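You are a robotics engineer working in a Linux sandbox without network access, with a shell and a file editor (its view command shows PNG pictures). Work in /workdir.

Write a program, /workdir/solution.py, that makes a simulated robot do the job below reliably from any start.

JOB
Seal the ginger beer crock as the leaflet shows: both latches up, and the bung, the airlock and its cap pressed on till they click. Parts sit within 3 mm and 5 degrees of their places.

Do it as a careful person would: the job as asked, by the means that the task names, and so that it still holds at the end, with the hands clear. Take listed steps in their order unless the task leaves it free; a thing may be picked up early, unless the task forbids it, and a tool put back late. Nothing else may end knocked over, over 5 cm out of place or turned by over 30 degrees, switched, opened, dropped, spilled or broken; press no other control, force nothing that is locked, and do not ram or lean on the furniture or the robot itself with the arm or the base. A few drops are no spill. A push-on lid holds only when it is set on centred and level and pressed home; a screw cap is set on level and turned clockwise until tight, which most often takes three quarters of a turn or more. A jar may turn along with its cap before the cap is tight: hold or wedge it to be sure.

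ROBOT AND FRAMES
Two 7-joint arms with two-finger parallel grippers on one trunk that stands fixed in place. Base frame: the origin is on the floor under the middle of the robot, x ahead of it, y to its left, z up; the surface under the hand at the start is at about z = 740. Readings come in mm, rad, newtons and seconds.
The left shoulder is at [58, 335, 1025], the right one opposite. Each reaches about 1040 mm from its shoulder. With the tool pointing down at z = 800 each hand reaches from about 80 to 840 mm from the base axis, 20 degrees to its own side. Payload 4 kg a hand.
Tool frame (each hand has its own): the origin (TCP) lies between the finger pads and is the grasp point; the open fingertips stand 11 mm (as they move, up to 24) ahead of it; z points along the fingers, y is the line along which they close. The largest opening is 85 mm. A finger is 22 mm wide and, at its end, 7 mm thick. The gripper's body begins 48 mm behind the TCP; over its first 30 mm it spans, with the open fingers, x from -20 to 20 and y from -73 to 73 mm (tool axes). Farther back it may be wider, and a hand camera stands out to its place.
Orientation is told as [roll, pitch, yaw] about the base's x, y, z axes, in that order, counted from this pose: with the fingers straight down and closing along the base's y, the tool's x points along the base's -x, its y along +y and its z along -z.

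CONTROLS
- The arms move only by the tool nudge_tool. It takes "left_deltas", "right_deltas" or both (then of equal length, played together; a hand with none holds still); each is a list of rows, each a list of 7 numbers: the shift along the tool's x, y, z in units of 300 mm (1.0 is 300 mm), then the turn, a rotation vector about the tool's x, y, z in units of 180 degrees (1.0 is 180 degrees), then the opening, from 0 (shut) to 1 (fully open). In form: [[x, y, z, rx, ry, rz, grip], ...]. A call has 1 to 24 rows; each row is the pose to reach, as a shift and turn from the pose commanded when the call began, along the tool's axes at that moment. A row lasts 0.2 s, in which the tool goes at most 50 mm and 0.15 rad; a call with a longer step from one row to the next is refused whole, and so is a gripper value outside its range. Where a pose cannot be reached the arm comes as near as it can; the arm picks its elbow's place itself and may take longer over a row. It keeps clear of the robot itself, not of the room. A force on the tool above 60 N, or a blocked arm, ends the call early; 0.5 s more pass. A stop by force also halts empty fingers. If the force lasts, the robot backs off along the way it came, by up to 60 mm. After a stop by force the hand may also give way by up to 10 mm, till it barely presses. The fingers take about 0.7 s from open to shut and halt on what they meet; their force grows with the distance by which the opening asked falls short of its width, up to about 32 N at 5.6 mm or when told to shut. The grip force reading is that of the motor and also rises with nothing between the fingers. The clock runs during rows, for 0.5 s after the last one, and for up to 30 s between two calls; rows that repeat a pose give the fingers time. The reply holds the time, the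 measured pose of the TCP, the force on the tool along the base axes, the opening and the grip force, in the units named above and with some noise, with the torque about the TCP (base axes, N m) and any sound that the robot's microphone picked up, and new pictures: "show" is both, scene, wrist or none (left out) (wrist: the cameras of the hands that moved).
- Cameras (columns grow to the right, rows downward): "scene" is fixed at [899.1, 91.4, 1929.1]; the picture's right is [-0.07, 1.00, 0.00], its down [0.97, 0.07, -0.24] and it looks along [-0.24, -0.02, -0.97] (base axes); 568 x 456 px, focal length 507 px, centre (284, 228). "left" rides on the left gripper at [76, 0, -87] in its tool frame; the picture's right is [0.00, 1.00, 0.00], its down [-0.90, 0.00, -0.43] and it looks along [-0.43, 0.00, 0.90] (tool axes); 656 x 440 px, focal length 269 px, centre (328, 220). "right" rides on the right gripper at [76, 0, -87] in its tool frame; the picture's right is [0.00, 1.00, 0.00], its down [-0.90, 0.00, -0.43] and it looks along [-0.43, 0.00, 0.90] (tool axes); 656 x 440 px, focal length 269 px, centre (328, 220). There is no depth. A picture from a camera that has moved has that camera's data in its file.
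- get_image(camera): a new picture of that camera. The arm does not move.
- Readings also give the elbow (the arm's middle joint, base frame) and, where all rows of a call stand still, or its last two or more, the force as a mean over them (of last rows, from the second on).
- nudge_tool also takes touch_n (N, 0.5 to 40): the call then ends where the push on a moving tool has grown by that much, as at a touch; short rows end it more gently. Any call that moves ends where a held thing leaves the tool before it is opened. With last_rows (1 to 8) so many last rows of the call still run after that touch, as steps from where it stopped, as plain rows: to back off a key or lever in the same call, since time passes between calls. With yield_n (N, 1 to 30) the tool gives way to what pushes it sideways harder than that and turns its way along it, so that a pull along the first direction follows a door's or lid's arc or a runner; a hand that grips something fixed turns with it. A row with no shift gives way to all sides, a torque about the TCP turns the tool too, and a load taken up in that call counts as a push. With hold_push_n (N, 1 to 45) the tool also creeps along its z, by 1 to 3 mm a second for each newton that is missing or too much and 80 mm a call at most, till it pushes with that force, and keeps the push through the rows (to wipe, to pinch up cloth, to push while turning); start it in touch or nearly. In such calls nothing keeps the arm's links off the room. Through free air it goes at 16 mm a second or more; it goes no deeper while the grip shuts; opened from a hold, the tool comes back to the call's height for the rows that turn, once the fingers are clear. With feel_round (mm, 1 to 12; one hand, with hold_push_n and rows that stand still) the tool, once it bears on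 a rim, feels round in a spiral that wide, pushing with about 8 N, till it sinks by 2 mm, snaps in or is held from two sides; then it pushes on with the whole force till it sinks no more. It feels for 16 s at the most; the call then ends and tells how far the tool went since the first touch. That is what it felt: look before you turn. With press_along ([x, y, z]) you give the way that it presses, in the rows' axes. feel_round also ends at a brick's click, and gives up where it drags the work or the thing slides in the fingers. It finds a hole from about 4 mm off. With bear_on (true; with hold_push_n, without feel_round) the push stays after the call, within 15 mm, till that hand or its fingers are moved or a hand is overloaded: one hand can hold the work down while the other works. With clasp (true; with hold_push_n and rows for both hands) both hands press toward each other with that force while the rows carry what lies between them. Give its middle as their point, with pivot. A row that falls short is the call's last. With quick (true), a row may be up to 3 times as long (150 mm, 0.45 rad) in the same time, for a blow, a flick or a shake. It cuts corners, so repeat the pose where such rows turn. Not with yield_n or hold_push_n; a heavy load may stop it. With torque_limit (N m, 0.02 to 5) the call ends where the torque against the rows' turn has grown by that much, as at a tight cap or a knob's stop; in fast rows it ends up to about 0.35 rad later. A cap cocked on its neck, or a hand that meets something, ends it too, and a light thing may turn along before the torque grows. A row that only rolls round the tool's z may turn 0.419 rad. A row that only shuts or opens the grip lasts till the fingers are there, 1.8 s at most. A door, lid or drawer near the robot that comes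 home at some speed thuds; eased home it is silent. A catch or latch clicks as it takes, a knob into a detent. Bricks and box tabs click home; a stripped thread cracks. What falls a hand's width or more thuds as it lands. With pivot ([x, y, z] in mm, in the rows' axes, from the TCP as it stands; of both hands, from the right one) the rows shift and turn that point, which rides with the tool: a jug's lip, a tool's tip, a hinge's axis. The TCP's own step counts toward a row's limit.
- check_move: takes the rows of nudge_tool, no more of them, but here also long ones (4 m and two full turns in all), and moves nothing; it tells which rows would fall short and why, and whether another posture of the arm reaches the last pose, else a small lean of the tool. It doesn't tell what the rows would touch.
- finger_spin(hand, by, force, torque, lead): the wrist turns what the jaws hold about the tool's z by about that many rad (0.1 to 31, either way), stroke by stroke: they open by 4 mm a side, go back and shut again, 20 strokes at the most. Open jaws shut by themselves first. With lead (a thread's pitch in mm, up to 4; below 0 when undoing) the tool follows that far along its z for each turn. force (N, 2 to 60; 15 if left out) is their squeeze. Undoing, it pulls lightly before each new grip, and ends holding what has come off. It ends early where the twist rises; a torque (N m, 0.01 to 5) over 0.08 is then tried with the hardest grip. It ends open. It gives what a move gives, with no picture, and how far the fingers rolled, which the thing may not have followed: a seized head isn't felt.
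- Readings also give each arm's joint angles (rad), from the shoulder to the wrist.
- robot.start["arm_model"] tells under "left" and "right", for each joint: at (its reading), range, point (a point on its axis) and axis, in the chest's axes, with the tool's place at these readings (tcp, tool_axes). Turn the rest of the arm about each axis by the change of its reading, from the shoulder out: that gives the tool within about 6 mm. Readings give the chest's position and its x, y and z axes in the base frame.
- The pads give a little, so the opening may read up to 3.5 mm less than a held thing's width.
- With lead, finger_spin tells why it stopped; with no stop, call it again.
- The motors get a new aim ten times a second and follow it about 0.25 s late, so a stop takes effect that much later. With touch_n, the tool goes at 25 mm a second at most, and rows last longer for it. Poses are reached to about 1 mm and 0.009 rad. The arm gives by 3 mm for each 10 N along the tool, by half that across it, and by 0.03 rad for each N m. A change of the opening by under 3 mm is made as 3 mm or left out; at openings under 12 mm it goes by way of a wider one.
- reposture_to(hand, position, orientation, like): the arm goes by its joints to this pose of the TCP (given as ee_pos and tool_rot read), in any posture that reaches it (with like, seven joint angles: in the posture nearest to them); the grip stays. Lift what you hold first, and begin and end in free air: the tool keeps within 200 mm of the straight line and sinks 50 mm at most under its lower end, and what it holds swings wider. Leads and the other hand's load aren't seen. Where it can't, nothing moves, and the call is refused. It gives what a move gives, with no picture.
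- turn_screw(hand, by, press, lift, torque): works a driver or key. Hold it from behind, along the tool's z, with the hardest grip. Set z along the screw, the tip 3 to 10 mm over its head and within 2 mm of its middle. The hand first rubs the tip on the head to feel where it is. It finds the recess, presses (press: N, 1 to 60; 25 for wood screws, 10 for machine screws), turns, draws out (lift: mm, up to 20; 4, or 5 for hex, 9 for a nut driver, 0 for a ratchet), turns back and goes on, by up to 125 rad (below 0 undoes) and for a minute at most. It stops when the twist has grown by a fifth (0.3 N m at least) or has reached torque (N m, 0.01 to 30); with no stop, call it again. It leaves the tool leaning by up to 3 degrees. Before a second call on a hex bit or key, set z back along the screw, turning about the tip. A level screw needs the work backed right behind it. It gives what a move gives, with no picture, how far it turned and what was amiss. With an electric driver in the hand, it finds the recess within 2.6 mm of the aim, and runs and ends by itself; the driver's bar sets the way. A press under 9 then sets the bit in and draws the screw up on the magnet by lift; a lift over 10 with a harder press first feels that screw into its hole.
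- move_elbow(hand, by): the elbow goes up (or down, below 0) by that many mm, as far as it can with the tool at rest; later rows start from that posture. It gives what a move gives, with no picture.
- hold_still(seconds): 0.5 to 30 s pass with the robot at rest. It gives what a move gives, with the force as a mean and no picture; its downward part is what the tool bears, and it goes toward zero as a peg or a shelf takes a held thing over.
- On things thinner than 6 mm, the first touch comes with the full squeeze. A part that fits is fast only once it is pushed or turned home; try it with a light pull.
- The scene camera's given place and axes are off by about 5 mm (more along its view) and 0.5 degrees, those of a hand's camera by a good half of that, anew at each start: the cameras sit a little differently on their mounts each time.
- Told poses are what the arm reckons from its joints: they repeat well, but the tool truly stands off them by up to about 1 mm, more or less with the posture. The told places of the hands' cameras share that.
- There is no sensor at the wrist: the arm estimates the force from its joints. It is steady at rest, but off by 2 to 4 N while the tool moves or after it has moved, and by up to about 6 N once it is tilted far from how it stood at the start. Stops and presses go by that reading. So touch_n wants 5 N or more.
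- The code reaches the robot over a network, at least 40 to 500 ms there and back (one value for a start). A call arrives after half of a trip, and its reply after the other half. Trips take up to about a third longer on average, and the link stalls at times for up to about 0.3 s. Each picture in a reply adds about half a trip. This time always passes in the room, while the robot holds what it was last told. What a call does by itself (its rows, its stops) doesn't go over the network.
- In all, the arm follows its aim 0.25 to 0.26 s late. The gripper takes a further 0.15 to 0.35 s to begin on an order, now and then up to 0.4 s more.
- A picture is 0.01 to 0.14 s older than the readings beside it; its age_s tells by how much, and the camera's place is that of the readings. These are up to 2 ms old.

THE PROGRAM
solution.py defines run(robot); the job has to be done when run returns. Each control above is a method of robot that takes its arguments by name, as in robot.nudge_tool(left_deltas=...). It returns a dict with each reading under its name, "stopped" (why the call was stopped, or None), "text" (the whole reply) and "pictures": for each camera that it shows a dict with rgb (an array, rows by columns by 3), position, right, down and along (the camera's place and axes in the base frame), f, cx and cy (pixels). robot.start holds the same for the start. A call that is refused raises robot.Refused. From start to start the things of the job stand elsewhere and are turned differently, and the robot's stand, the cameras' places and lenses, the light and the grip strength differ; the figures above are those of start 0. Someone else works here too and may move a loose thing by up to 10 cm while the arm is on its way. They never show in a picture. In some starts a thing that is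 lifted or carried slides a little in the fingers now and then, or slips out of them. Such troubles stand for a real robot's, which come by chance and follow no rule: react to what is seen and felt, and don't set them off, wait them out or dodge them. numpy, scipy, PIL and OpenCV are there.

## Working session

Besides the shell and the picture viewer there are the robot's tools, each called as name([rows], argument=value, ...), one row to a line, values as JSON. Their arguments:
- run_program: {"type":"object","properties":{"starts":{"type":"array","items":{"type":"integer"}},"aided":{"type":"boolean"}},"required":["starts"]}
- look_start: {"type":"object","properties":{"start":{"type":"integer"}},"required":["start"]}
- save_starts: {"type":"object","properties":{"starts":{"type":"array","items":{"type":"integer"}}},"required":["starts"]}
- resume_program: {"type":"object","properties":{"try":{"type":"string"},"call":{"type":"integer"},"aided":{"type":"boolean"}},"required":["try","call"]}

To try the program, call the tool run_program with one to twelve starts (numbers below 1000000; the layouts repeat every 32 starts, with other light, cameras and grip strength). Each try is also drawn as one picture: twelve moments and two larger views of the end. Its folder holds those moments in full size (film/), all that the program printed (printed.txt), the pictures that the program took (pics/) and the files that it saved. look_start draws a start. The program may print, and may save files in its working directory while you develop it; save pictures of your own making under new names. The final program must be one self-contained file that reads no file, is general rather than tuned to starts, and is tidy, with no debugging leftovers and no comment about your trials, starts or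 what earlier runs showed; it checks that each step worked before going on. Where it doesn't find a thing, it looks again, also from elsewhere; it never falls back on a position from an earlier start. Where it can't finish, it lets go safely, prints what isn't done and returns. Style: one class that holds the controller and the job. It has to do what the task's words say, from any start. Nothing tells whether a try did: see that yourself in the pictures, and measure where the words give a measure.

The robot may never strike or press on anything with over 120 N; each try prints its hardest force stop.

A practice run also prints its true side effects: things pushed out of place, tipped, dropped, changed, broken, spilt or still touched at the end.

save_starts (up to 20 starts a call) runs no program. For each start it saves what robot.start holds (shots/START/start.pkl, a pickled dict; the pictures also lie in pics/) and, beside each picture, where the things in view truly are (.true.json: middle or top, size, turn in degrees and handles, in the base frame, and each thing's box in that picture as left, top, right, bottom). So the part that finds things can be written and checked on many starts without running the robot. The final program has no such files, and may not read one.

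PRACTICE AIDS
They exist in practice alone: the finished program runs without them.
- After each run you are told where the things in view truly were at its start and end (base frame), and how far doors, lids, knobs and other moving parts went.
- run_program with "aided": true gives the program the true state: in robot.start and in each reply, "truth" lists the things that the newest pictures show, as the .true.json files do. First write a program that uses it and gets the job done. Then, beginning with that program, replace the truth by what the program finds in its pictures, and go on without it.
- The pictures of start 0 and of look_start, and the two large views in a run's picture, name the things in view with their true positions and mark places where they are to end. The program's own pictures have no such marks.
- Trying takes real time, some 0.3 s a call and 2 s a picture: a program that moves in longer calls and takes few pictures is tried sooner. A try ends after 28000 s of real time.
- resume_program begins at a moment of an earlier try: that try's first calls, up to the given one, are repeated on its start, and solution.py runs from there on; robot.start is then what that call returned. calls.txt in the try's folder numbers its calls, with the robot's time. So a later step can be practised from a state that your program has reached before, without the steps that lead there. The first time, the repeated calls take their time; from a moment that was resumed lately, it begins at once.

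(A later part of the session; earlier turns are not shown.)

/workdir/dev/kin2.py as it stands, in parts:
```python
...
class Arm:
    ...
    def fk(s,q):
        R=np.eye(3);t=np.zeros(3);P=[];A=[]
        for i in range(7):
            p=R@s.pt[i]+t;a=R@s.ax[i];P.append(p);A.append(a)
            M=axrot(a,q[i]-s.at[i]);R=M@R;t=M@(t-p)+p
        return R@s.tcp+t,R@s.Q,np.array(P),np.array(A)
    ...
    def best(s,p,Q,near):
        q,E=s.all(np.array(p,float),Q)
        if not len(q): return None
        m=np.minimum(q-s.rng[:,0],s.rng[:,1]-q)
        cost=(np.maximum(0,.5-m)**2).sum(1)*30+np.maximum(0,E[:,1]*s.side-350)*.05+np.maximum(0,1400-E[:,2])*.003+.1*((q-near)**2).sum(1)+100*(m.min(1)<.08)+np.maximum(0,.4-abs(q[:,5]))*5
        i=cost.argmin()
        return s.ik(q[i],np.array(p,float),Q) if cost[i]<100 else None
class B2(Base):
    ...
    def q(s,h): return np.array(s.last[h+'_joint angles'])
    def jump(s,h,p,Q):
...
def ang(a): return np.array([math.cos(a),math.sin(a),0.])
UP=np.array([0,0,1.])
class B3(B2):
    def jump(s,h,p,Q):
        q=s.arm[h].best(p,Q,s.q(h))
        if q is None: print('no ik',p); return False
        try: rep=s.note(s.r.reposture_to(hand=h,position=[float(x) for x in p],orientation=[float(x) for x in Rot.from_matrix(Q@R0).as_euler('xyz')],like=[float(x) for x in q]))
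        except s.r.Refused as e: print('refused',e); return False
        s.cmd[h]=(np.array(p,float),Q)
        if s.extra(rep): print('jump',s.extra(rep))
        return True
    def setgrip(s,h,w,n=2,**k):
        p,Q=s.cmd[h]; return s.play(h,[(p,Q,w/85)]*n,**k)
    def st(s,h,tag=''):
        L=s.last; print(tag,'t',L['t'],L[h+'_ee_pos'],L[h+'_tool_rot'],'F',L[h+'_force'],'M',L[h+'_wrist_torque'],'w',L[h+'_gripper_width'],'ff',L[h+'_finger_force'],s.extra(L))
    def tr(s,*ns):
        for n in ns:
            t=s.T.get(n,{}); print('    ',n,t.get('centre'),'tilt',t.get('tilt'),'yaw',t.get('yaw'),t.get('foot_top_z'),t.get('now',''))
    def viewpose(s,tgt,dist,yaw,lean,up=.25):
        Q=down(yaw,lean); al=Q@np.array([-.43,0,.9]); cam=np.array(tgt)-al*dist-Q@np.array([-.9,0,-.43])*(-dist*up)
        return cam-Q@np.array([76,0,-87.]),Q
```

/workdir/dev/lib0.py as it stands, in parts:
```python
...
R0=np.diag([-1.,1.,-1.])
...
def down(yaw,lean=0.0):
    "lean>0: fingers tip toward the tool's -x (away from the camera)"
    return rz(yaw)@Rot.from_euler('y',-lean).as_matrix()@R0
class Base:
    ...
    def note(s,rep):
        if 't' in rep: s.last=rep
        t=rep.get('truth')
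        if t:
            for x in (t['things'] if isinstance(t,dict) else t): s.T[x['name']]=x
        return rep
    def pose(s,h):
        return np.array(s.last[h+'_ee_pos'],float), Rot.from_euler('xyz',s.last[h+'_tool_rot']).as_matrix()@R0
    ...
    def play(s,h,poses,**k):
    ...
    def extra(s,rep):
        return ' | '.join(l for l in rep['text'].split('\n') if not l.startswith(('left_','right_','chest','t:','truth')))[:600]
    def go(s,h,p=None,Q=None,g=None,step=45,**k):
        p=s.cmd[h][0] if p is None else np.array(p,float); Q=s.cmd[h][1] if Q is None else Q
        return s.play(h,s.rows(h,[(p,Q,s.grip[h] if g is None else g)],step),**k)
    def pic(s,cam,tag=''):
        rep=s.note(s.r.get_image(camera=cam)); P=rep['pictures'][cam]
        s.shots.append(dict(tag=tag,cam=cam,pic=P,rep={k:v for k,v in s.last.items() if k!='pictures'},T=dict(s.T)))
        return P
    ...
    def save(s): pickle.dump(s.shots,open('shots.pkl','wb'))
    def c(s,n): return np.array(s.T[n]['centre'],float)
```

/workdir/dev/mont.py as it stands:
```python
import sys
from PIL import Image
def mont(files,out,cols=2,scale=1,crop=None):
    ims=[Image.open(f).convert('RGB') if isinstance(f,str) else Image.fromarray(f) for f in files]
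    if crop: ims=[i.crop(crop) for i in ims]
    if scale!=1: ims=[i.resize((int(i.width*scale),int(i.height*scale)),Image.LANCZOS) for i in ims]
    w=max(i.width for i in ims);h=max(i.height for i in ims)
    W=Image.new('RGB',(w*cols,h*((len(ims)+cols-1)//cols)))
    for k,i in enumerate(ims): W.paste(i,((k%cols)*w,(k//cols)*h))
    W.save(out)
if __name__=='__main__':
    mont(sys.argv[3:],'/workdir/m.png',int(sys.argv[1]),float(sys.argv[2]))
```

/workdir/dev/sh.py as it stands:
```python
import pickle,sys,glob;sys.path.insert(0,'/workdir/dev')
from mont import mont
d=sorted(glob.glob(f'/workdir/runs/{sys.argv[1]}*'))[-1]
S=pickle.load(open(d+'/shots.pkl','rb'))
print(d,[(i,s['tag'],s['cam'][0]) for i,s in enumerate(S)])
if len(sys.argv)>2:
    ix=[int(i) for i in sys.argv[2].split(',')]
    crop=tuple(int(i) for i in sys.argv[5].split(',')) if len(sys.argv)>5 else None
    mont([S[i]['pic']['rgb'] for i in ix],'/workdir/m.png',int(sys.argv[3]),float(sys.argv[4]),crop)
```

```bash
cd /workdir; grep -v stoneware runs/007_start19/printed.txt | sed 's/left joints allow[^|]*//; s/tilt None yaw None None//; s/the commanded pose is now the measured one//g' | cut -c1-210 | head -42; python3 dev/sh.py 007 2,3,5,7,11,18 3 0.9
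```

```text
['stopped', 'text', 't', 'left_ee_pos', 'left_tool_rot', 'left_force', 'left_wrist_torque', 'left_gripper_width', 'left_finger_force', 'left_joint angles', 'left_elbow', 'right_ee_pos', 'right_tool_rot', 'right
grip t 60.5 [617.8, 285.7, 776.1] [-0.002, -0.001, 0.503] F [-0.3, 2.9, 1.2] M [-0.08, 0.15, 0.06] w 41.1 ff 33.9 
lift t 63.0 [617.5, 285.9, 950.5] [0.0, -0.001, 0.503] F [-1.7, 2.7, -5.1] M [-0.22, -0.33, 0.17] w 41.1 ff 33.5 
     crock lid [618.0, 286.0, 931.0] tilt 0 yaw -51.0 [914.0, 948.0] 
     crock lid [536.0, -15.0, 892.0] tilt 0 yaw -51.0 [875.0, 909.0] 
  ! stopped in row 8 (left hand): the force on the tool changed by as much as was asked; the commanded pose now lies on the row's line, as far along as the tool got [-0.2  0.2  8.1] | stopped in row 8 (left han
down t 68.6 [535.8, -14.8, 888.1] [-0.002, 0.0, 0.503] F [0.8, 0.7, -3.6] M [-0.04, 0.17, 0.06] w 41.1 ff 33.8 | stopped in row 8 (left hand): the force on the tool changed by as much as was asked; the commande
     crock lid [536.0, -15.0, 869.0] tilt 0 yaw -51.0 [852.0, 886.0] 
     sealing ring [535.0, -15.0, 848.0] tilt 0 yaw -90.0 [844.0, 852.0] 
     crock lid [536.0, -15.0, 869.0] tilt 0 yaw -51.0 [852.0, 886.0] 
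     sealing ring [535.0, -15.0, 848.0] tilt 0 yaw -90.0 [844.0, 852.0] 
latch dir 2.3249546567620767
grip t 80.9 [441.2, 85.7, 832.3] [0.002, -0.002, -0.815] F [0.6, -0.9, 1.8] M [0.32, -0.07, 0.22] w 25.9 ff 33.8 
light t 83.9 [441.2, 85.7, 832.3] [0.002, -0.002, -0.815] F [0.6, -0.9, 1.5] M [0.12, 0.1, -0.05] w 25.9 ff 4.9 
90 t 85.1 [440.6, 86.3, 840.1] [0.0, 0.0, -0.813] F [-0.6, 1.4, -2.1] M [-0.02, 0.12, 0.12] w 25.9 ff 4.5 
     right crock latch [450.0, 76.0, 826.0]  92.0
75 t 86.5 [441.7, 85.4, 853.3] [0.0, 0.0, -0.813] F [-1.2, 2.6, -2.1] M [-0.06, 0.22, 0.2] w 25.9 ff 4.1 
     right crock latch [451.0, 75.0, 835.0]  76.0
60 t 88.0 [445.4, 81.4, 864.8] [0.002, 0.0, -0.815] F [-1.1, 3.0, -1.0] M [-0.22, 0.3, 0.09] w 25.9 ff 4.4 
     right crock latch [455.0, 71.0, 845.0]  57.0
45 t 89.4 [450.8, 75.8, 874.1] [0.002, -0.002, -0.815] F [0.6, 1.3, -4.9] M [-0.18, 0.04, 0.14] w 25.9 ff 4.4 
     right crock latch [461.0, 65.0, 853.0]  37.8
30 t 90.8 [458.2, 68.0, 881.6] [0.004, -0.002, -0.815] F [1.0, 2.9, -3.2] M [-0.4, 0.04, 0.11] w 25.9 ff 4.4 
     right crock latch [468.0, 58.0, 858.0]  18.1
20 t 92.1 [462.7, 62.9, 884.7] [0.002, -0.002, -0.815] F [-0.2, 1.7, -5.3] M [-0.25, 0.0, -0.03] w 25.9 ff 4.9 
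     right crock latch [472.0, 53.0, 859.0]  7.3
15 t 93.2 [465.5, 60.3, 886.0] [0.002, -0.002, -0.815] F [0.0, 0.3, -3.4] M [-0.07, -0.01, 0.07] w 25.9 ff 4.2 
     right crock latch [475.0, 50.0, 859.0]  0.8
10 t 94.2 [466.7, 59.0, 886.7] [0.0, 0.003, -0.815] F [-2.6, 4.1, -2.1] M [-0.13, 0.19, 0.12] w 25.9 ff 5.3 | heard: click
     right crock latch [475.0, 50.0, 859.0]  -0.0
7 t 95.0 [468.3, 57.2, 887.2] [0.0, 0.005, -0.815] F [-4.4, 6.4, -0.5] M [-0.48, 0.1, 0.1] w 25.9 ff 5.0 
     right crock latch [475.0, 50.0, 859.0]  -0.0
4 t 95.9 [470.1, 55.2, 887.6] [0.0, 0.005, -0.815] F [-2.5, 3.6, -0.3] M [-0.06, 0.31, 0.13] w 25.9 ff 4.4 
     right crock latch [475.0, 50.0, 859.0]  -0.0
  ! stopped in row 1 (left hand): the held thing left the tool;  [-1.2  1.4 -0.4] | stopped in row 1 (left hand): the held thing left the tool; 
2 t 97.4 [471.7, 53.6, 888.3] [0.0, 0.005, -0.815] F [0.5, 1.4, 1.0] M [-0.19, 0.3, 0.11] w 25.9 ff 4.6 | stopped in row 1 (left hand): the held thing left the tool; 
     right crock latch [475.0, 50.0, 859.0]  0.0
  ! stopped in row 1 (left hand): the held thing left the tool;  [-1.   1.5 -0.6] | stopped in row 1 (left hand): the held thing left the tool; 
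0 t 99.0 [473.0, 52.5, 888.1] [0.0, 0.009, -0.813] F [0.1, 2.5, 0.9] M [-0.31, 0.24, 0.2] w 25.9 ff 3.9 | stopped in row 1 (left hand): the held thing left the tool; 
     right crock latch [475.0, 50.0, 859.0]  -0.0
-2 t 99.8 [473.6, 51.6, 888.2] [-0.002, 0.014, -0.811] F [-2.7, 4.9, 0.8] M [-0.3, 0.18, 0.17] w 25.9 ff 5.0 
     right crock latch [475.0, 50.0, 859.0]  -0.0
/workdir/runs/007_start19 [(0, '', 's'), (1, '', 'l'), (2, 'lidgrip', 'l'), (3, 'over', 'l'), (4, 'down', 'l'), (5, 'lid on', 'l'), (6, 'pre', 'l'), (7, 'latchgrip', 'l'), (8, '90', 'l'), (9, '75', 'l'), (10, '60', 'l'), (11, '45', 'l'), (12, '30', 'l'), (13, '20', 'l'), (14, '15', 'l'), (15, '10', 'l'), (16, '7', 'l'), (17, '4', 'l'), (18, '2', 'l'), (19, '0', 'l'), (20, '-2', 'l'), (21, '-4', 'l'), (22, '', 'l')]
```

View /workdir/m.png

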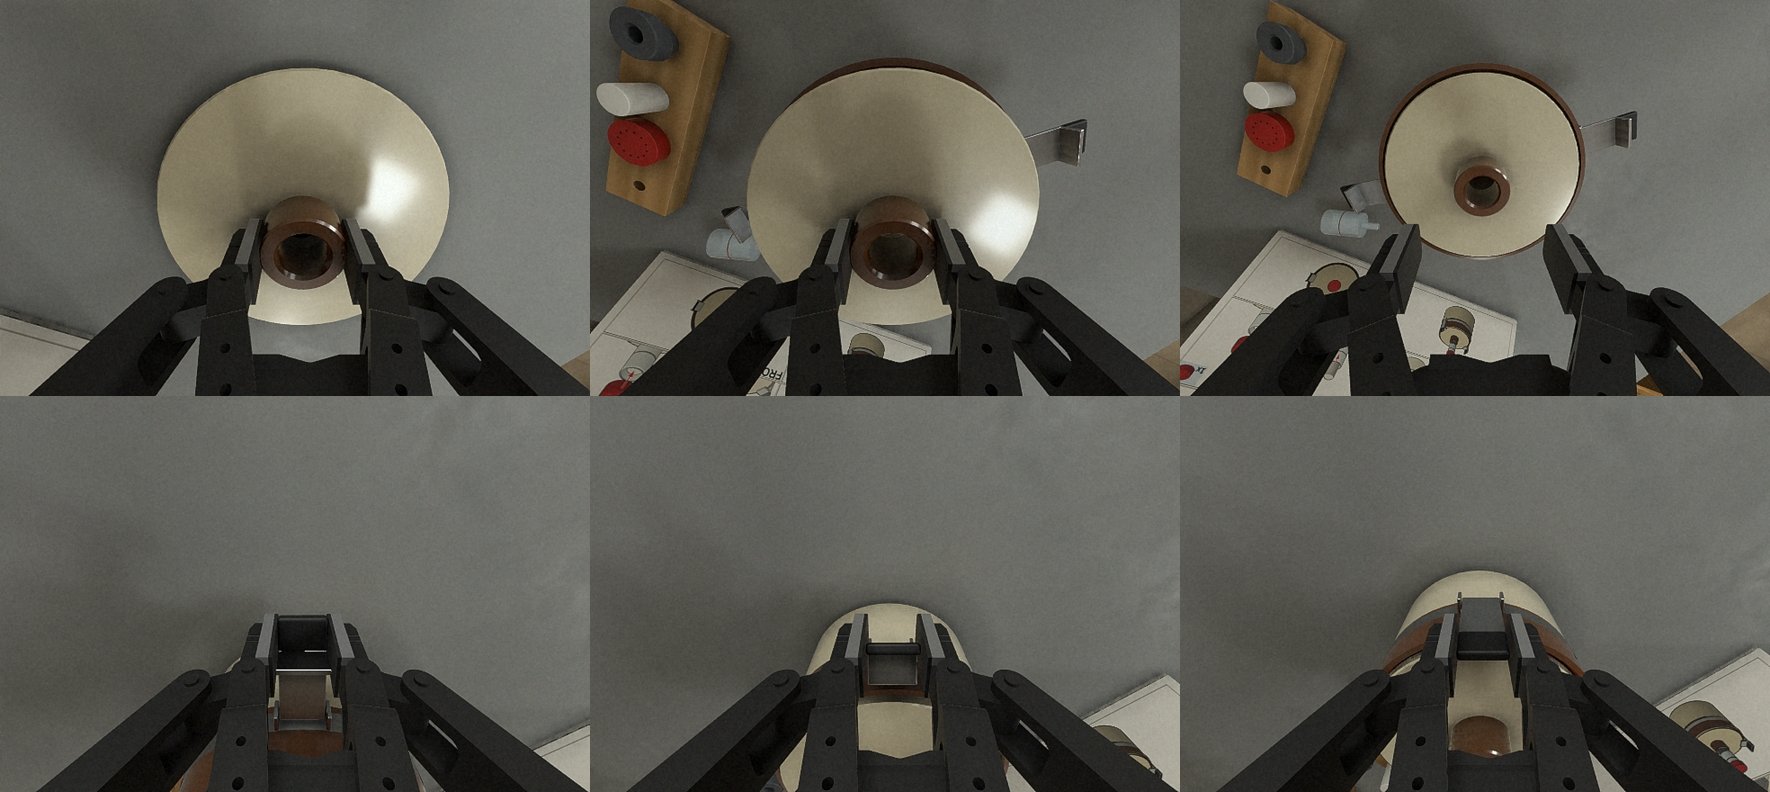

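```bash
cd /workdir; sed -i "s/if not l.startswith(('left_','right_','chest','t:','truth')))/if not l.startswith(('left_','right_','chest','t:','truth','left joints allow','right joints allow'))).replace('the commanded pose is now the measured one','').replace('; the commanded pose now lies on the row\\\\'s line, as far along as the tool got','')/" dev/lib0.py; cat > dev/e5.py <<'E'
def run(robot):
    np.set_printoptions(suppress=True,linewidth=200)
    s=B3(robot)
    try:
        s.go('left',s.cmd['left'][0]+[0,0,50]); s.jump('left',[400,300,1050],down(.5)); s.pic('scene')
        C=s.c('stoneware crock'); h='right'
        n='left crock latch'; t=s.T[n]; pv=np.array(t['pivot']); o=pv-C; o[2]=0; o/=np.linalg.norm(o); a=math.atan2(o[1],o[0])
        def at(th,l=48): th=np.radians(th); return pv+l*(o*np.sin(th)+UP*np.cos(th))+UP*(23.7-8)
        Q=down(a)
        s.jump(h,[*at(100)[:2],950],Q); s.go(h,at(100)+[0,0,40],g=50/85); s.pic(h,'pre'); s.go(h,at(100),step=10); s.setgrip(h,24); s.st(h,'grip'); s.pic(h,'latchgrip')
        s.play(h,[(at(th),Q,24/85) for th in np.arange(95,24,-5)]); s.st(h,'25'); s.tr(n)
        s.play(h,[(at(th),Q,24/85) for th in np.arange(22,3,-2)],touch_n=10); s.st(h,'end'); s.tr(n,'stoneware crock')
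        s.setgrip(h,45); s.go(h,s.cmd[h][0]+[0,0,70]); s.pic(h,'latched')
        B=s.c('rubber bung'); Q=down(0)
        s.jump(h,[*B[:2],950],Q); s.go(h,[*B[:2],850],g=55/85); s.pic(h,'bung'); s.go(h,[*B[:2],784+23],step=10); s.setgrip(h,0); s.st(h,'grip'); s.pic(h,'bunggrip'); s.tr('rubber bung')
        s.go(h,[*B[:2],960],step=25); s.jump(h,[*C[:2],960],Q); s.go(h,[*C[:2],945]); s.pic(h,'over'); s.tr('rubber bung')
        s.go(h,[*C[:2],905],step=4,touch_n=6); s.st(h,'touch'); s.pic(h,'touch'); s.tr('rubber bung')
        for i in range(8):
            s.go(h,s.cmd[h][0]-[0,0,2]); s.st(h,'press'); s.pic(h); s.tr('rubber bung')
            if 'click' in s.last['text'] or s.last[h+'_force'][2]>35: break
        s.setgrip(h,55); s.go(h,[*C[:2],980]); s.pic(h,'bung in'); s.tr('rubber bung')
    finally: s.save()
E
cat dev/lib0.py dev/kin2.py dev/e5.py > solution.py; tail -3 runs/007_start19/calls.txt
```

```text
78 102.3 s nudge_tool
79 103.4 s nudge_tool
80 103.4 s get_image
```

resume_program(try="runs/007_start19", call=79, aided=true)

```text
start 19: the program ran to its end; ended at 148 s after 45 calls; force stops 0; side effects: none; picture: runs/008_start19/film.png
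truly, at the start (base frame, mm): stoneware crock middle [536.0, -15.0, 799.0], turned 134.0 degrees; sealing ring middle [592.0, -474.0, 756.0], turned -90.0 degrees; crock lid middle [618.0, 286.0, 757.0], turned -51.0 degrees; airlock float middle [582.0, -228.0, 787.0], turned -93.0 degrees; rubber bung middle [532.0, -226.0, 783.0], turned -93.0 degrees; airlock middle [716.0, -119.0, 757.0], turned -68.0 degrees; airlock cap middle [627.0, -230.0, 776.0], turned -93.0 degrees; right crock latch middle [451.0, 76.0, 821.0], turned to 100.0 degrees (shut 0.0, open 100.0); left crock latch middle [622.0, -105.0, 821.0], turned to 100.0 degrees (shut 0.0, open 100.0); wooden parts block middle [607.0, -229.0, 754.0], turned -93.0 degrees
truly, at the end (base frame, mm): stoneware crock middle [537.0, -15.0, 799.0], turned 134.0 degrees; sealing ring middle [535.0, -15.0, 848.0], turned -90.0 degrees; crock lid middle [536.0, -15.0, 869.0], turned -51.0 degrees; airlock float middle [582.0, -228.0, 787.0], turned -93.0 degrees; rubber bung middle [536.0, -15.0, 891.0], turned -93.0 degrees; airlock middle [716.0, -119.0, 757.0], turned -68.0 degrees; airlock cap middle [627.0, -230.0, 776.0], turned -93.0 degrees; left crock latch middle [598.0, -79.0, 859.0], turned to -0.0 degrees (shut 0.0, open 100.0); right crock latch middle [475.0, 50.0, 859.0], turned to -0.0 degrees (shut 0.0, open 100.0); wooden parts block middle [607.0, -229.0, 754.0], turned -93.0 degrees; leaflet middle [884.0, -5.0, 873.0], turned -89.0 degrees
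truly, parts that move: right crock latch turns from 0 (shut) to 100 (open) degrees: 100 at the start, -0 to 100 on the way, -0 at the end; left crock latch turns from 0 (shut) to 100 (open) degrees: 100 at the start, -0 to 100 on the way, -0 at the end
 858.0] 
grip t 130.1 [531.9, -225.7, 807.2] [0.003, -0.002, 0.004] F [-0.8, 1.7, 0.5] M [-0.09, -0.12, 0.11] w 25.5 ff 34.2 
     rubber bung [532.0, -226.0, 783.0] tilt 0 yaw -93.0 [769.0, 797.0] 
     rubber bung [537.0, -16.0, 921.0] tilt 0 yaw -93.0 [907.0, 935.0] 
  ! stopped in row 9 (right hand): the force on the tool changed by as much as was asked; the commanded pose now lies on the row's line, as far along as the tool got [-0.6  0.  11.6] stopped in row 9 (right hand): the force on the tool changed by as much as was asked
touch t 137.6 [535.4, -15.0, 916.6] [0.002, 0.0, -0.002] F [0.0, -0.2, -3.2] M [0.23, -0.07, 0.18] w 31.8 ff 34.2 stopped in row 9 (right hand): the force on the tool changed by as much as was asked
     rubber bung [536.0, -15.0, 893.0] tilt 0 yaw -93.0 [879.0, 907.0] 
press t 138.4 [535.6, -15.2, 917.2] [0.002, 0.0, 0.0] F [-2.5, -0.1, -0.4] M [0.23, 0.01, 0.18] w 31.8 ff 34.0 
     rubber bung [536.0, -15.0, 893.0] tilt 0 yaw -93.0 [879.0, 907.0] 
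  ! None [ 0.1 -0.2  4.6] 
press t 139.2 [535.5, -15.2, 917.2] [0.002, -0.002, -0.002] F [-2.0, -0.6, 2.9] M [0.21, 0.01, 0.19] w 31.8 ff 33.9 
     rubber bung [536.0, -15.0, 893.0] tilt 0 yaw -93.0 [879.0, 907.0] 
press t 140.1 [535.3, -15.0, 916.5] [0.003, -0.003, -0.002] F [-2.7, -1.2, 5.4] M [0.2, -0.03, 0.18] w 31.8 ff 33.6 
     rubber bung [536.0, -15.0, 893.0] tilt 0 yaw -93.0 [879.0, 907.0] 
press t 140.9 [535.3, -15.0, 916.0] [0.003, -0.003, -0.002] F [-3.4, -1.7, 7.4] M [0.2, -0.03, 0.18] w 31.8 ff 33.8 
     rubber bung [536.0, -15.0, 892.0] tilt 0 yaw -93.0 [878.0, 906.0] 
  ! None [-0.2  0.2  4.2] 
press t 141.8 [535.3, -15.0, 915.4] [0.003, -0.005, -0.002] F [-4.3, -2.4, 9.9] M [0.18, -0.02, 0.18] w 31.8 ff 34.0 
     rubber bung [536.0, -15.0, 892.0] tilt 0 yaw -93.0 [877.0, 906.0] 
press t 142.6 [535.3, -15.0, 915.1] [0.003, -0.005, -0.002] F [-5.0, -2.9, 12.0] M [0.16, 0.0, 0.18] w 31.8 ff 34.0 
     rubber bung [536.0, -15.0, 891.0] tilt 0 yaw -93.0 [877.0, 905.0] 
press t 143.7 [535.5, -14.9, 914.5] [0.003, -0.005, -0.002] F [-5.6, -3.5, 14.6] M [0.15, 0.01, 0.18] w 31.8 ff 34.1 
     rubber bung [536.0, -15.0, 891.0] tilt 0 yaw -93.0 [877.0, 905.0] 
  ! None [0.2 0.1 4.7] 
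press t 144.5 [535.5, -14.9, 914.1] [0.004, -0.007, -0.002] F [-6.4, -4.2, 16.7] M [0.14, 0.02, 0.19] w 31.8 ff 33.4 
     rubber bung [536.0, -15.0, 890.0] tilt 0 yaw -93.0 [876.0, 904.0] 
  ! None [  1.    0.4 -11.3] 
     rubber bung [536.0, -15.0, 891.0] tilt 0 yaw -93.0 [877.0, 905.0]
```

```bash
cd /workdir; cut -c1-230 runs/008*/printed.txt | head -24; tail -2 runs/008*/calls.txt;  python3 dev/sh.py 008
```

```text
grip t 114.2 [631.4, -114.2, 832.5] [-0.002, 0.002, -0.801] F [-1.1, -0.3, 3.6] M [0.0, 0.0, 0.09] w 25.9 ff 6.8 
25 t 117.9 [612.6, -94.0, 885.0] [-0.002, 0.0, -0.801] F [0.1, -0.7, -1.0] M [-0.02, -0.01, 0.04] w 25.9 ff 7.6 
     left crock latch [606.0, -88.0, 858.0] tilt None yaw None None 20.6
end t 120.5 [602.4, -83.5, 887.8] [0.0, -0.001, -0.801] F [3.1, 0.2, -3.5] M [0.08, -0.04, 0.05] w 25.9 ff 7.5 heard: click
     left crock latch [598.0, -79.0, 859.0] tilt None yaw None None -0.0
     stoneware crock [537.0, -15.0, 799.0] tilt 0 yaw 134.0 [740.0, 858.0] 
grip t 130.1 [531.9, -225.7, 807.2] [0.003, -0.002, 0.004] F [-0.8, 1.7, 0.5] M [-0.09, -0.12, 0.11] w 25.5 ff 34.2 
     rubber bung [532.0, -226.0, 783.0] tilt 0 yaw -93.0 [769.0, 797.0] 
     rubber bung [537.0, -16.0, 921.0] tilt 0 yaw -93.0 [907.0, 935.0] 
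  ! stopped in row 9 (right hand): the force on the tool changed by as much as was asked; the commanded pose now lies on the row's line, as far along as the tool got [-0.6  0.  11.6] stopped in row 9 (right hand): the force on the
touch t 137.6 [535.4, -15.0, 916.6] [0.002, 0.0, -0.002] F [0.0, -0.2, -3.2] M [0.23, -0.07, 0.18] w 31.8 ff 34.2 stopped in row 9 (right hand): the force on the tool changed by as much as was asked
     rubber bung [536.0, -15.0, 893.0] tilt 0 yaw -93.0 [879.0, 907.0] 
press t 138.4 [535.6, -15.2, 917.2] [0.002, 0.0, 0.0] F [-2.5, -0.1, -0.4] M [0.23, 0.01, 0.18] w 31.8 ff 34.0 
     rubber bung [536.0, -15.0, 893.0] tilt 0 yaw -93.0 [879.0, 907.0] 
  ! None [ 0.1 -0.2  4.6] 
press t 139.2 [535.5, -15.2, 917.2] [0.002, -0.002, -0.002] F [-2.0, -0.6, 2.9] M [0.21, 0.01, 0.19] w 31.8 ff 33.9 
     rubber bung [536.0, -15.0, 893.0] tilt 0 yaw -93.0 [879.0, 907.0] 
press t 140.1 [535.3, -15.0, 916.5] [0.003, -0.003, -0.002] F [-2.7, -1.2, 5.4] M [0.2, -0.03, 0.18] w 31.8 ff 33.6 
     rubber bung [536.0, -15.0, 893.0] tilt 0 yaw -93.0 [879.0, 907.0] 
press t 140.9 [535.3, -15.0, 916.0] [0.003, -0.003, -0.002] F [-3.4, -1.7, 7.4] M [0.2, -0.03, 0.18] w 31.8 ff 33.8 
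     rubber bung [536.0, -15.0, 892.0] tilt 0 yaw -93.0 [878.0, 906.0] 
  ! None [-0.2  0.2  4.2] 
press t 141.8 [535.3, -15.0, 915.4] [0.003, -0.005, -0.002] F [-4.3, -2.4, 9.9] M [0.18, -0.02, 0.18] w 31.8 ff 34.0 
     rubber bung [536.0, -15.0, 892.0] tilt 0 yaw -93.0 [877.0, 906.0] 
123 147.7 s nudge_tool
124 147.8 s get_image
/workdir/runs/008_start19 [(0, '', 's'), (1, 'pre', 'r'), (2, 'latchgrip', 'r'), (3, 'latched', 'r'), (4, 'bung', 'r'), (5, 'bunggrip', 'r'), (6, 'over', 'r'), (7, 'touch', 'r'), (8, '', 'r'), (9, '', 'r'), (10, '', 'r'), (11, '', 'r'), (12, '', 'r'), (13, '', 'r'), (14, '', 'r'), (15, '', 'r'), (16, 'bung in', 'r')]
```

```bash
cd /workdir; tail -24 runs/008*/calls.txt | head -8; cat > dev/e6.py <<'E'
def run(robot):
    np.set_printoptions(suppress=True,linewidth=200)
    s=B3(robot)
    try:
        h='right'; s.grip[h]=0; s.pic('scene'); C=s.c('stoneware crock')
        for f in(20,26,32,40):
            s.setgrip(h,0,6,hold_push_n=f); s.st(h,'press %d'%f); s.pic(h); s.tr('rubber bung')
            if 'click' in s.last['text']: break
        s.cmd[h]=s.pose(h)
        s.setgrip(h,55); s.go(h,[*C[:2],980]); s.pic(h,'bung in'); s.tr('rubber bung')
        A=s.c('airlock'); a=np.radians(s.T['airlock']['yaw']); g=A+11*ang(a); g[2]=767.7
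        Q=down(a+np.pi)
        s.jump(h,[*g[:2],950],Q); s.go(h,[*g[:2],830],g=60/85); s.pic(h,'airlock'); s.go(h,g,step=10); s.setgrip(h,0); s.st(h,'grip'); s.pic(h,'airlockgrip'); s.tr('airlock')
        s.go(h,[*g[:2],980],step=25)
        for d in(1.2,):
            z=ang(d); Q=np.array([UP,np.cross(z,UP),z]).T
            p=C-10.2*z; p[2]=990
            s.jump(h,p,Q); s.st(h,'turned'); print(s.q(h),s.last[h+'_elbow']); s.pic(h,'turned'); s.tr('airlock')
        p[2]=965; s.go(h,p,step=10); s.pic(h,'over'); s.tr('airlock')
        s.jump('left',*s.viewpose([*C[:2],920],220,-.3,1.0,.3)); s.pic('left','side')
        p[2]=915; s.go(h,p,step=4,touch_n=6); s.st(h,'touch'); s.pic(h,'touch'); s.pic('left','side');s.tr('airlock')
        for f in(12,18,24,30,36):
            s.setgrip(h,0,6,hold_push_n=f,press_along=[-1,0,0]); s.st(h,'press %d'%f); s.pic(h); s.tr('airlock')
            if 'click' in s.last['text']: break
        s.pic('left','side')
    finally: s.save()
E
cat dev/lib0.py dev/kin2.py dev/e6.py > solution.py
```

```text
101 134.3 s reposture_to
102 135.0 s nudge_tool
103 135.1 s get_image
104 137.6 s nudge_tool
105 137.6 s get_image
106 138.4 s nudge_tool
107 138.4 s get_image
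108 139.2 s nudge_tool
```

resume_program(try="runs/008_start19", call=106, aided=true)

```text
start 19: the program ran to its end; ended at 196 s after 39 calls; force stops 0; side effects: airlock is still touched; picture: runs/009_start19/film.png
truly, at the start (base frame, mm): stoneware crock middle [536.0, -15.0, 799.0], turned 134.0 degrees; sealing ring middle [592.0, -474.0, 756.0], turned -90.0 degrees; crock lid middle [618.0, 286.0, 757.0], turned -51.0 degrees; airlock float middle [582.0, -228.0, 787.0], turned -93.0 degrees; rubber bung middle [532.0, -226.0, 783.0], turned -93.0 degrees; airlock middle [716.0, -119.0, 757.0], turned -68.0 degrees; airlock cap middle [627.0, -230.0, 776.0], turned -93.0 degrees; right crock latch middle [451.0, 76.0, 821.0], turned to 100.0 degrees (shut 0.0, open 100.0); left crock latch middle [622.0, -105.0, 821.0], turned to 100.0 degrees (shut 0.0, open 100.0); wooden parts block middle [607.0, -229.0, 754.0], turned -93.0 degrees
truly, at the end (base frame, mm): stoneware crock middle [537.0, -14.0, 799.0], turned 134.0 degrees; sealing ring middle [535.0, -14.0, 848.0], turned -90.0 degrees; crock lid middle [537.0, -15.0, 869.0], turned -51.0 degrees; airlock float middle [582.0, -228.0, 787.0], turned -93.0 degrees; rubber bung middle [537.0, -15.0, 886.0], turned -93.0 degrees; airlock middle [500.0, 83.0, 913.0], turned -50.0 degrees; airlock cap middle [627.0, -230.0, 776.0], turned -93.0 degrees; right crock latch middle [475.0, 50.0, 859.0], turned to -0.0 degrees (shut 0.0, open 100.0); left crock latch middle [598.0, -79.0, 859.0], turned to -0.0 degrees (shut 0.0, open 100.0); wooden parts block middle [607.0, -229.0, 754.0], turned -93.0 degrees; leaflet middle [884.0, -5.0, 873.0], turned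 -89.0 degrees
truly, parts that move: right crock latch turns from 0 (shut) to 100 (open) degrees: 100 at the start, -0 to 100 on the way, -0 at the end; left crock latch turns from 0 (shut) to 100 (open) degrees: 100 at the start, -0 to 100 on the way, -0 at the end
.0] tilt 0 yaw -93.0 [872.0, 900.0] 
  ! None [  1.1   0.  -26.7] 
     rubber bung [537.0, -15.0, 886.0] tilt 0 yaw -93.0 [872.0, 900.0] 
grip t 166.2 [720.0, -129.4, 768.1] [0.002, -0.002, 1.956] F [0.0, 0.8, 0.2] M [-0.01, -0.12, 0.22] w 34.8 ff 33.5 
     airlock [716.0, -119.0, 757.0] tilt 90 yaw 22.0 [740.0, 775.0] 
refused it found no way there; nothing moved
turned t 170.8 [718.2, -130.2, 979.7] [-0.01, 0.002, 1.956] F [-1.4, -0.4, -0.5] M [0.1, -0.19, 0.07] w 34.8 ff 34.0 
[ 0.267  1.178 -0.67   0.105  0.648  1.871 -1.52 ] [434.9, -234.0, 1189.0]
     airlock [714.0, -120.0, 969.0] tilt 90 yaw 109.0 [951.0, 987.0] 
     airlock [529.0, -14.0, 955.0] tilt 90 yaw 29.0 [937.0, 973.0] 
  ! stopped in row 12 (right hand): the force on the tool changed by as much as was asked; the commanded pose now lies on the row's line, as far along as the tool got [ 0.3 -0.2 13. ] stopped in row 12 (right hand): the force on the tool changed by as much as was asked
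touch t 185.6 [533.6, -24.7, 928.0] [0.003, 0.0, 1.958] F [0.0, 0.0, 2.7] M [-0.01, 0.08, 0.07] w 34.8 ff 34.0 stopped in row 12 (right hand): the force on the tool changed by as much as was asked
     airlock [529.0, -14.0, 917.0] tilt 90 yaw 28.0 [900.0, 935.0] 
  ! None [-8.9 22.3  0.1] 
press 12 t 187.6 [524.7, -2.4, 928.1] [0.003, 0.002, 1.958] F [-0.7, -1.3, 1.6] M [0.3, -0.09, 0.06] w 34.8 ff 34.4 
     airlock [520.0, 8.0, 918.0] tilt 90 yaw 30.0 [900.0, 936.0] 
  ! None [-13.4  32.2  -0.5] 
press 18 t 189.4 [511.3, 29.8, 927.6] [0.005, 0.0, 1.958] F [0.4, -1.4, 2.0] M [0.23, 0.0, 0.11] w 34.8 ff 34.0 
     airlock [507.0, 40.0, 917.0] tilt 90 yaw 24.0 [899.0, 935.0] 
  ! None [-2.7 18.8 -0.4] 
press 24 t 191.3 [508.6, 48.6, 927.2] [0.014, -0.037, 1.96] F [8.3, -12.8, 0.5] M [1.35, 0.67, 0.64] w 34.8 ff 33.8 
     airlock [504.0, 59.0, 917.0] tilt 92 yaw -33.0 [898.0, 936.0] 
  ! None [-2.6 13.5 -3.1] 
press 30 t 193.6 [506.0, 62.1, 924.1] [0.01, -0.04, 1.969] F [16.9, -16.7, -4.5] M [1.38, 1.04, 1.28] w 34.8 ff 34.1 
     airlock [501.0, 73.0, 914.0] tilt 92 yaw -38.0 [895.0, 933.0] 
  ! None [-1.   9.8 -0.8] 
press 36 t 195.4 [505.0, 71.9, 923.3] [0.007, -0.056, 1.976] F [21.5, -26.4, -6.2] M [2.23, 1.37, 1.76] w 34.8 ff 33.5 
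     airlock [500.0, 83.0, 913.0] tilt 93 yaw -50.0 [894.0, 933.0]
```

```bash
cd /workdir; cut -c1-200 runs/009*/printed.txt | head -12; grep -n reposture runs/009*/calls.txt | tail -3; sed -n 118,130p runs/009*/calls.txt; cat > t6.py <<'E'
import pickle
exec(open('dev/lib0.py').read()); exec(open('dev/kin2.py').read())
np.set_printoptions(precision=2,suppress=True,linewidth=200)
d=pickle.load(open('shots/19/start.pkl','rb')); a=Arm(d,'right'); C=np.array([536,-15,940.]); q0=np.array([0.267,1.178,-0.67,0.105,0.648,1.871,-1.52])
for tilt in(0,.3,.6):
  for dd in np.arange(-.4,2.4,.4):
    z=ang(dd)*np.cos(tilt)-UP*np.sin(tilt); x=UP*np.cos(tilt)+ang(dd)*np.sin(tilt); Q=np.array([x,np.cross(z,x),z]).T
    q=a.best(C,Q,q0); print(tilt,round(dd,1),q,None if q is None else a.fk(q)[2][[3,5]].round().tolist())
E
python3 t6.py
```

```text
  ! None [-0.2 -0.1 -3.5] 
press 20 t 140.2 [535.4, -15.1, 913.6] [0.005, -0.005, -0.002] F [-7.5, -3.9, 19.6] M [0.08, 0.17, 0.19] w 31.8 ff 33.9 
     rubber bung [536.0, -15.0, 890.0] tilt 0 yaw -93.0 [876.0, 904.0] 
  ! None [ 0.1  0.1 -4.2] heard: snap
press 26 t 142.1 [535.5, -15.0, 909.4] [0.002, -0.009, -0.002] F [-8.5, -4.9, 26.0] M [-0.18, 0.12, 0.17] w 31.8 ff 33.9 heard: snap
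     rubber bung [536.0, -15.0, 886.0] tilt 0 yaw -93.0 [872.0, 900.0] 
  ! None [0.1 0.  0. ] 
press 32 t 143.9 [535.6, -15.0, 909.4] [0.002, -0.009, -0.002] F [-10.1, -6.0, 32.4] M [-0.37, 0.21, 0.15] w 31.8 ff 33.5 
     rubber bung [536.0, -15.0, 886.0] tilt 0 yaw -93.0 [872.0, 900.0] 
  ! None [ 0.1  0.1 -0.1] 
press 40 t 145.8 [535.7, -14.9, 909.3] [0.002, -0.011, -0.002] F [-12.3, -7.9, 40.9] M [-0.25, 0.26, 0.15] w 31.8 ff 33.9 
     rubber bung [536.0, -15.0, 886.0] tilt 0 yaw -93.0 [872.0, 900.0] 
101:101 134.3 s reposture_to
119:119 161.3 s reposture_to
129:129 182.6 s reposture_to
118 149.3 s get_image
119 161.3 s reposture_to
120 162.7 s nudge_tool
121 162.7 s get_image
122 164.7 s nudge_tool
123 166.2 s nudge_tool
124 166.3 s get_image
125 170.8 s nudge_tool
126 171.2 s get_image
127 176.1 s nudge_tool
128 176.2 s get_image
129 182.6 s reposture_to
130 182.7 s get_image
0 -0.4 [ 1.69  1.26  0.88  1.75  1.08  0.87 -2.6 ] [[20.0, 70.0, 1150.0], [251.0, 106.0, 940.0]]
0 0.0 [ 1.32  1.02  0.32  2.15 -1.13 -1.32 -0.11] [[155.0, 16.0, 1245.0], [226.0, -15.0, 940.0]]
0 0.4 [ 1.29  1.16  0.66  2.41 -0.48 -1.55 -0.68] [[173.0, 41.0, 1189.0], [251.0, -136.0, 940.0]]
0 0.8 [-0.05  1.14 -0.52  2.37 -2.6   1.57 -2.59] [[439.0, -357.0, 1205.0], [320.0, -237.0, 940.0]]
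0 1.2 [-0.05  1.01 -0.16  2.1   1.16 -1.43  0.02] [[414.0, -353.0, 1250.0], [424.0, -304.0, 940.0]]
0 1.6 [-0.04  1.06 -0.08  1.69  1.63 -1.52 -0.39] [[427.0, -350.0, 1230.0], [545.0, -324.0, 940.0]]
0 2.0 [-0.05  1.23 -0.22  1.18  2.01 -1.7  -0.75] [[455.0, -356.0, 1167.0], [665.0, -296.0, 940.0]]
0.3 -0.4 [ 0.95  0.88 -0.27  1.75  1.56  1.47 -2.6 ] [[252.0, -71.0, 1295.0], [264.0, 100.0, 1031.0]]
0.3 0.0 [ 0.59  0.88 -0.66  2.13  2.09  1.58 -2.68] [[331.0, -157.0, 1297.0], [240.0, -15.0, 1031.0]]
0.3 0.4 [ 0.19  0.93 -0.83  2.37  2.67  1.51 -2.54] [[389.0, -274.0, 1281.0], [264.0, -130.0, 1032.0]]
0.3 0.8 [ 0.28  0.71 -0.11  2.38  0.43 -1.19  0.04] [[325.0, -259.0, 1344.0], [330.0, -227.0, 1031.0]]
0.3 1.2 [-0.04  0.76 -0.2   2.11  1.2  -1.03 -0.21] [[349.0, -348.0, 1330.0], [429.0, -291.0, 1031.0]]
0.3 1.6 [-0.02  0.87 -0.09  1.72  1.76 -1.25 -0.59] [[380.0, -342.0, 1298.0], [545.0, -311.0, 1031.0]]
0.3 2.0 [-0.04  1.06 -0.24  1.23  2.18 -1.51 -0.86] [[426.0, -351.0, 1231.0], [659.0, -284.0, 1032.0]]
0.6 -0.4 [ 0.78  0.74 -0.41  1.7   1.4   1.29 -2.34] [[265.0, -136.0, 1336.0], [301.0, 85.0, 1115.0]]
0.6 0.0 [ 0.54  0.65 -0.6   2.02  1.8   1.08 -2.39] [[278.0, -208.0, 1363.0], [281.0, -15.0, 1115.0]]
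0.6 0.4 [ 0.11  0.66 -0.86  2.21  2.29  0.89 -2.32] [[312.0, -309.0, 1361.0], [301.0, -114.0, 1115.0]]
0.6 0.8 [ 0.3   0.48 -0.15  2.22  0.52 -0.54 -0.19] [[247.0, -278.0, 1398.0], [358.0, -198.0, 1115.0]]
0.6 1.2 [-0.07  0.6  -0.37  2.01  1.51 -0.58 -0.67] [[295.0, -352.0, 1373.0], [444.0, -253.0, 1115.0]]
0.6 1.6 [-0.01  0.72 -0.21  1.68  2.06 -0.98 -0.93] [[337.0, -339.0, 1342.0], [543.0, -270.0, 1115.0]]
0.6 2.0 [ 0.01  0.91 -0.26  1.26  2.39 -1.35 -1.03] [[392.0, -333.0, 1284.0], [642.0, -247.0, 1115.0]]
```

```bash
cd /workdir; cat >> dev/kin2.py <<'E'
import warnings; warnings.filterwarnings('ignore')
def _jump(s,h,p,Q,n=1):
    A=s.arm[h]; q=A.best(p,Q,s.q(h)); assert q is not None,('no ik',p); q0=s.q(h)
    for i in range(1,n+1):
        qi=q0+(q-q0)*i/n; pi,Qi=A.fk(qi)[:2]
        rep=s.note(s.r.reposture_to(hand=h,position=[float(x) for x in pi],orientation=[float(x) for x in Rot.from_matrix(Qi@R0).as_euler('xyz')],like=[float(x) for x in qi]))
        if n>1: print(i,rep['t'],np.round(pi),np.round(s.q(h)-qi,2),s.extra(rep))
    s.cmd[h]=(np.array(p,float),Q); return True
B3.jump=_jump
E
cat > dev/e7.py <<'E'
def run(robot):
    np.set_printoptions(suppress=True,linewidth=200)
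    s=B3(robot)
    try:
        h='right'; s.grip[h]=0; s.pic('scene'); C=s.c('rubber bung')
        s.go(h,[600,-200,1050])
        d=1.2;z=ang(d); Q=np.array([UP,np.cross(z,UP),z]).T
        p=C-10.2*z; p[2]=1020
        s.jump(h,p,Q,6); s.st(h,'turned'); print(s.q(h),s.last[h+'_elbow']); s.pic(h,'turned'); s.tr('airlock')
        p[2]=960; s.go(h,p,step=10); s.pic(h,'over'); s.tr('airlock')
        s.jump('left',*s.viewpose([*C[:2],920],220,-.3,1.0,.3)); s.pic('left','side')
        p[2]=915; s.go(h,p,step=4,touch_n=6); s.st(h,'touch'); s.pic(h,'touch'); s.pic('left','side');s.tr('airlock')
        for f in(12,18,24,30,36):
            s.setgrip(h,0,6,hold_push_n=f,press_along=[-1,0,0]); s.st(h,'press %d'%f); s.pic(h); s.tr('airlock')
            if 'heard' in s.last['text']: break
        s.pic('left','side')
        s.cmd[h]=s.pose(h); s.setgrip(h,60); s.go(h,s.cmd[h][0]-z*70+UP*20); s.pic(h,'done'); s.tr('airlock','rubber bung','stoneware crock')
    finally: s.save()
E
cat dev/lib0.py dev/kin2.py dev/e7.py > solution.py
```

```text
(no output)
```

resume_program(try="runs/009_start19", call=125, aided=true)

```text
start 19: the program ran to its end; ended at 204 s after 24 calls; force stops 0; side effects: none; picture: runs/010_start19/film.png
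truly, at the start (base frame, mm): stoneware crock middle [536.0, -15.0, 799.0], turned 134.0 degrees; sealing ring middle [592.0, -474.0, 756.0], turned -90.0 degrees; crock lid middle [618.0, 286.0, 757.0], turned -51.0 degrees; airlock float middle [582.0, -228.0, 787.0], turned -93.0 degrees; rubber bung middle [532.0, -226.0, 783.0], turned -93.0 degrees; airlock middle [716.0, -119.0, 757.0], turned -68.0 degrees; airlock cap middle [627.0, -230.0, 776.0], turned -93.0 degrees; right crock latch middle [451.0, 76.0, 821.0], turned to 100.0 degrees (shut 0.0, open 100.0); left crock latch middle [622.0, -105.0, 821.0], turned to 100.0 degrees (shut 0.0, open 100.0); wooden parts block middle [607.0, -229.0, 754.0], turned -93.0 degrees
truly, at the end (base frame, mm): stoneware crock middle [537.0, -14.0, 799.0], turned 134.0 degrees; sealing ring middle [535.0, -14.0, 848.0], turned -90.0 degrees; crock lid middle [537.0, -15.0, 869.0], turned -51.0 degrees; airlock float middle [582.0, -228.0, 787.0], turned -93.0 degrees; rubber bung middle [537.0, -15.0, 886.0], turned -93.0 degrees; airlock middle [537.0, -15.0, 914.0], turned -112.0 degrees; airlock cap middle [627.0, -230.0, 776.0], turned -93.0 degrees; left crock latch middle [598.0, -79.0, 859.0], turned to -0.0 degrees (shut 0.0, open 100.0); right crock latch middle [475.0, 50.0, 859.0], turned to -0.0 degrees (shut 0.0, open 100.0); wooden parts block middle [607.0, -229.0, 754.0], turned -93.0 degrees; leaflet middle [884.0, -5.0, 873.0], turned -89.0 degrees; wooden cross rest middle [592.0, -474.0, 746.0], turned -90.0 degrees
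truly, parts that move: right crock latch turns from 0 (shut) to 100 (open) degrees: 100 at the start, -0 to 100 on the way, -0 at the end; left crock latch turns from 0 (shut) to 100 (open) degrees: 100 at the start, -0 to 100 on the way, -0 at the end
1 174.9 [ 697. -191.  993.] [ 0.01 -0.01  0.04 -0.   -0.03 -0.01  0.02] 
2 177.1 [ 757. -167.  958.] [-0.01  0.   -0.01 -0.    0.02  0.01 -0.01] 
3 179.3 [ 768. -124.  939.] [-0.01  0.   -0.01  0.   -0.    0.    0.01] 
4 181.5 [723. -72. 936.] [-0.01  0.   -0.02 -0.   -0.    0.01  0.01] 
5 183.7 [636. -33. 960.] [-0.02  0.   -0.03  0.01 -0.01  0.01  0.02] 
6 186.1 [ 533.  -25. 1020.] [-0.03  0.   -0.04 -0.    0.01  0.03  0.01] 
turned t 186.1 [533.4, -24.4, 1019.4] [0.422, 1.571, -1.518] F [4.2, 0.6, -0.8] M [-0.01, 0.29, 0.78] w 34.8 ff 33.8 
[-0.056  0.778 -0.138  2.145  1.183 -1.393 -0.166] [354.0, -352.0, 1325.0]
     airlock [537.0, -15.0, 1008.0] tilt 1 yaw -112.0 [972.0, 1044.0] 
     airlock [537.0, -15.0, 948.0] tilt 1 yaw -112.0 [912.0, 984.0] 
  ! stopped in row 12 (right hand): the force on the tool changed by as much as was asked; the commanded pose now lies on the row's line, as far along as the tool got [-0.3  0.  11.8] stopped in row 12 (right hand): the force on the tool changed by as much as was asked
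touch t 197.4 [533.0, -24.5, 926.8] [2.473, 1.571, 0.531] F [0.9, -0.6, 0.8] M [-0.12, 0.28, 0.35] w 34.8 ff 33.4 stopped in row 12 (right hand): the force on the tool changed by as much as was asked
     airlock [537.0, -15.0, 915.0] tilt 0 yaw -112.0 [879.0, 952.0] 
  ! None [ 0.  -0.1 -0.4] 
press 12 t 199.3 [533.0, -24.6, 926.4] [2.765, 1.561, 0.824] F [-0.3, -2.6, 11.9] M [-0.12, 0.33, 0.36] w 34.8 ff 33.8 
     airlock [537.0, -15.0, 915.0] tilt 1 yaw -112.0 [879.0, 951.0] 
  ! None [ 0.   0.1 -1.3] heard: snap
press 18 t 201.2 [533.0, -24.5, 925.1] [2.824, 1.555, 0.885] F [0.0, -3.4, 17.5] M [-0.09, 0.39, 0.42] w 34.8 ff 33.9 heard: snap
     airlock [537.0, -15.0, 914.0] tilt 0 yaw -112.0 [878.0, 950.0] 
  ! None [ 0.3 -0.1 -8.8] 
     airlock [537.0, -15.0, 914.0] tilt 0 yaw -112.0 [878.0, 950.0] 
     rubber bung [537.0, -15.0, 886.0] tilt 0 yaw -93.0 [872.0, 900.0] 
     stoneware crock [537.0, -14.0, 799.0] tilt 0 yaw 134.0 [740.0, 858.0]
```

```bash
cd /workdir; cut -c1-230 runs/010*/printed.txt | head -14; tail -2 runs/010*/calls.txt;  python3 dev/sh.py 010
```

```text
1 174.9 [ 697. -191.  993.] [ 0.01 -0.01  0.04 -0.   -0.03 -0.01  0.02] 
2 177.1 [ 757. -167.  958.] [-0.01  0.   -0.01 -0.    0.02  0.01 -0.01] 
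3 179.3 [ 768. -124.  939.] [-0.01  0.   -0.01  0.   -0.    0.    0.01] 
4 181.5 [723. -72. 936.] [-0.01  0.   -0.02 -0.   -0.    0.01  0.01] 
5 183.7 [636. -33. 960.] [-0.02  0.   -0.03  0.01 -0.01  0.01  0.02] 
6 186.1 [ 533.  -25. 1020.] [-0.03  0.   -0.04 -0.    0.01  0.03  0.01] 
turned t 186.1 [533.4, -24.4, 1019.4] [0.422, 1.571, -1.518] F [4.2, 0.6, -0.8] M [-0.01, 0.29, 0.78] w 34.8 ff 33.8 
[-0.056  0.778 -0.138  2.145  1.183 -1.393 -0.166] [354.0, -352.0, 1325.0]
     airlock [537.0, -15.0, 1008.0] tilt 1 yaw -112.0 [972.0, 1044.0] 
     airlock [537.0, -15.0, 948.0] tilt 1 yaw -112.0 [912.0, 984.0] 
  ! stopped in row 12 (right hand): the force on the tool changed by as much as was asked; the commanded pose now lies on the row's line, as far along as the tool got [-0.3  0.  11.8] stopped in row 12 (right hand): the force on t
touch t 197.4 [533.0, -24.5, 926.8] [2.473, 1.571, 0.531] F [0.9, -0.6, 0.8] M [-0.12, 0.28, 0.35] w 34.8 ff 33.4 stopped in row 12 (right hand): the force on the tool changed by as much as was asked
     airlock [537.0, -15.0, 915.0] tilt 0 yaw -112.0 [879.0, 952.0] 
  ! None [ 0.  -0.1 -0.4] 
148 204.2 s nudge_tool
149 204.3 s get_image
/workdir/runs/010_start19 [(0, '', 's'), (1, 'turned', 'r'), (2, 'over', 'r'), (3, 'side', 'l'), (4, 'touch', 'r'), (5, 'side', 'l'), (6, '', 'r'), (7, '', 'r'), (8, 'side', 'l'), (9, 'done', 'r')]
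```

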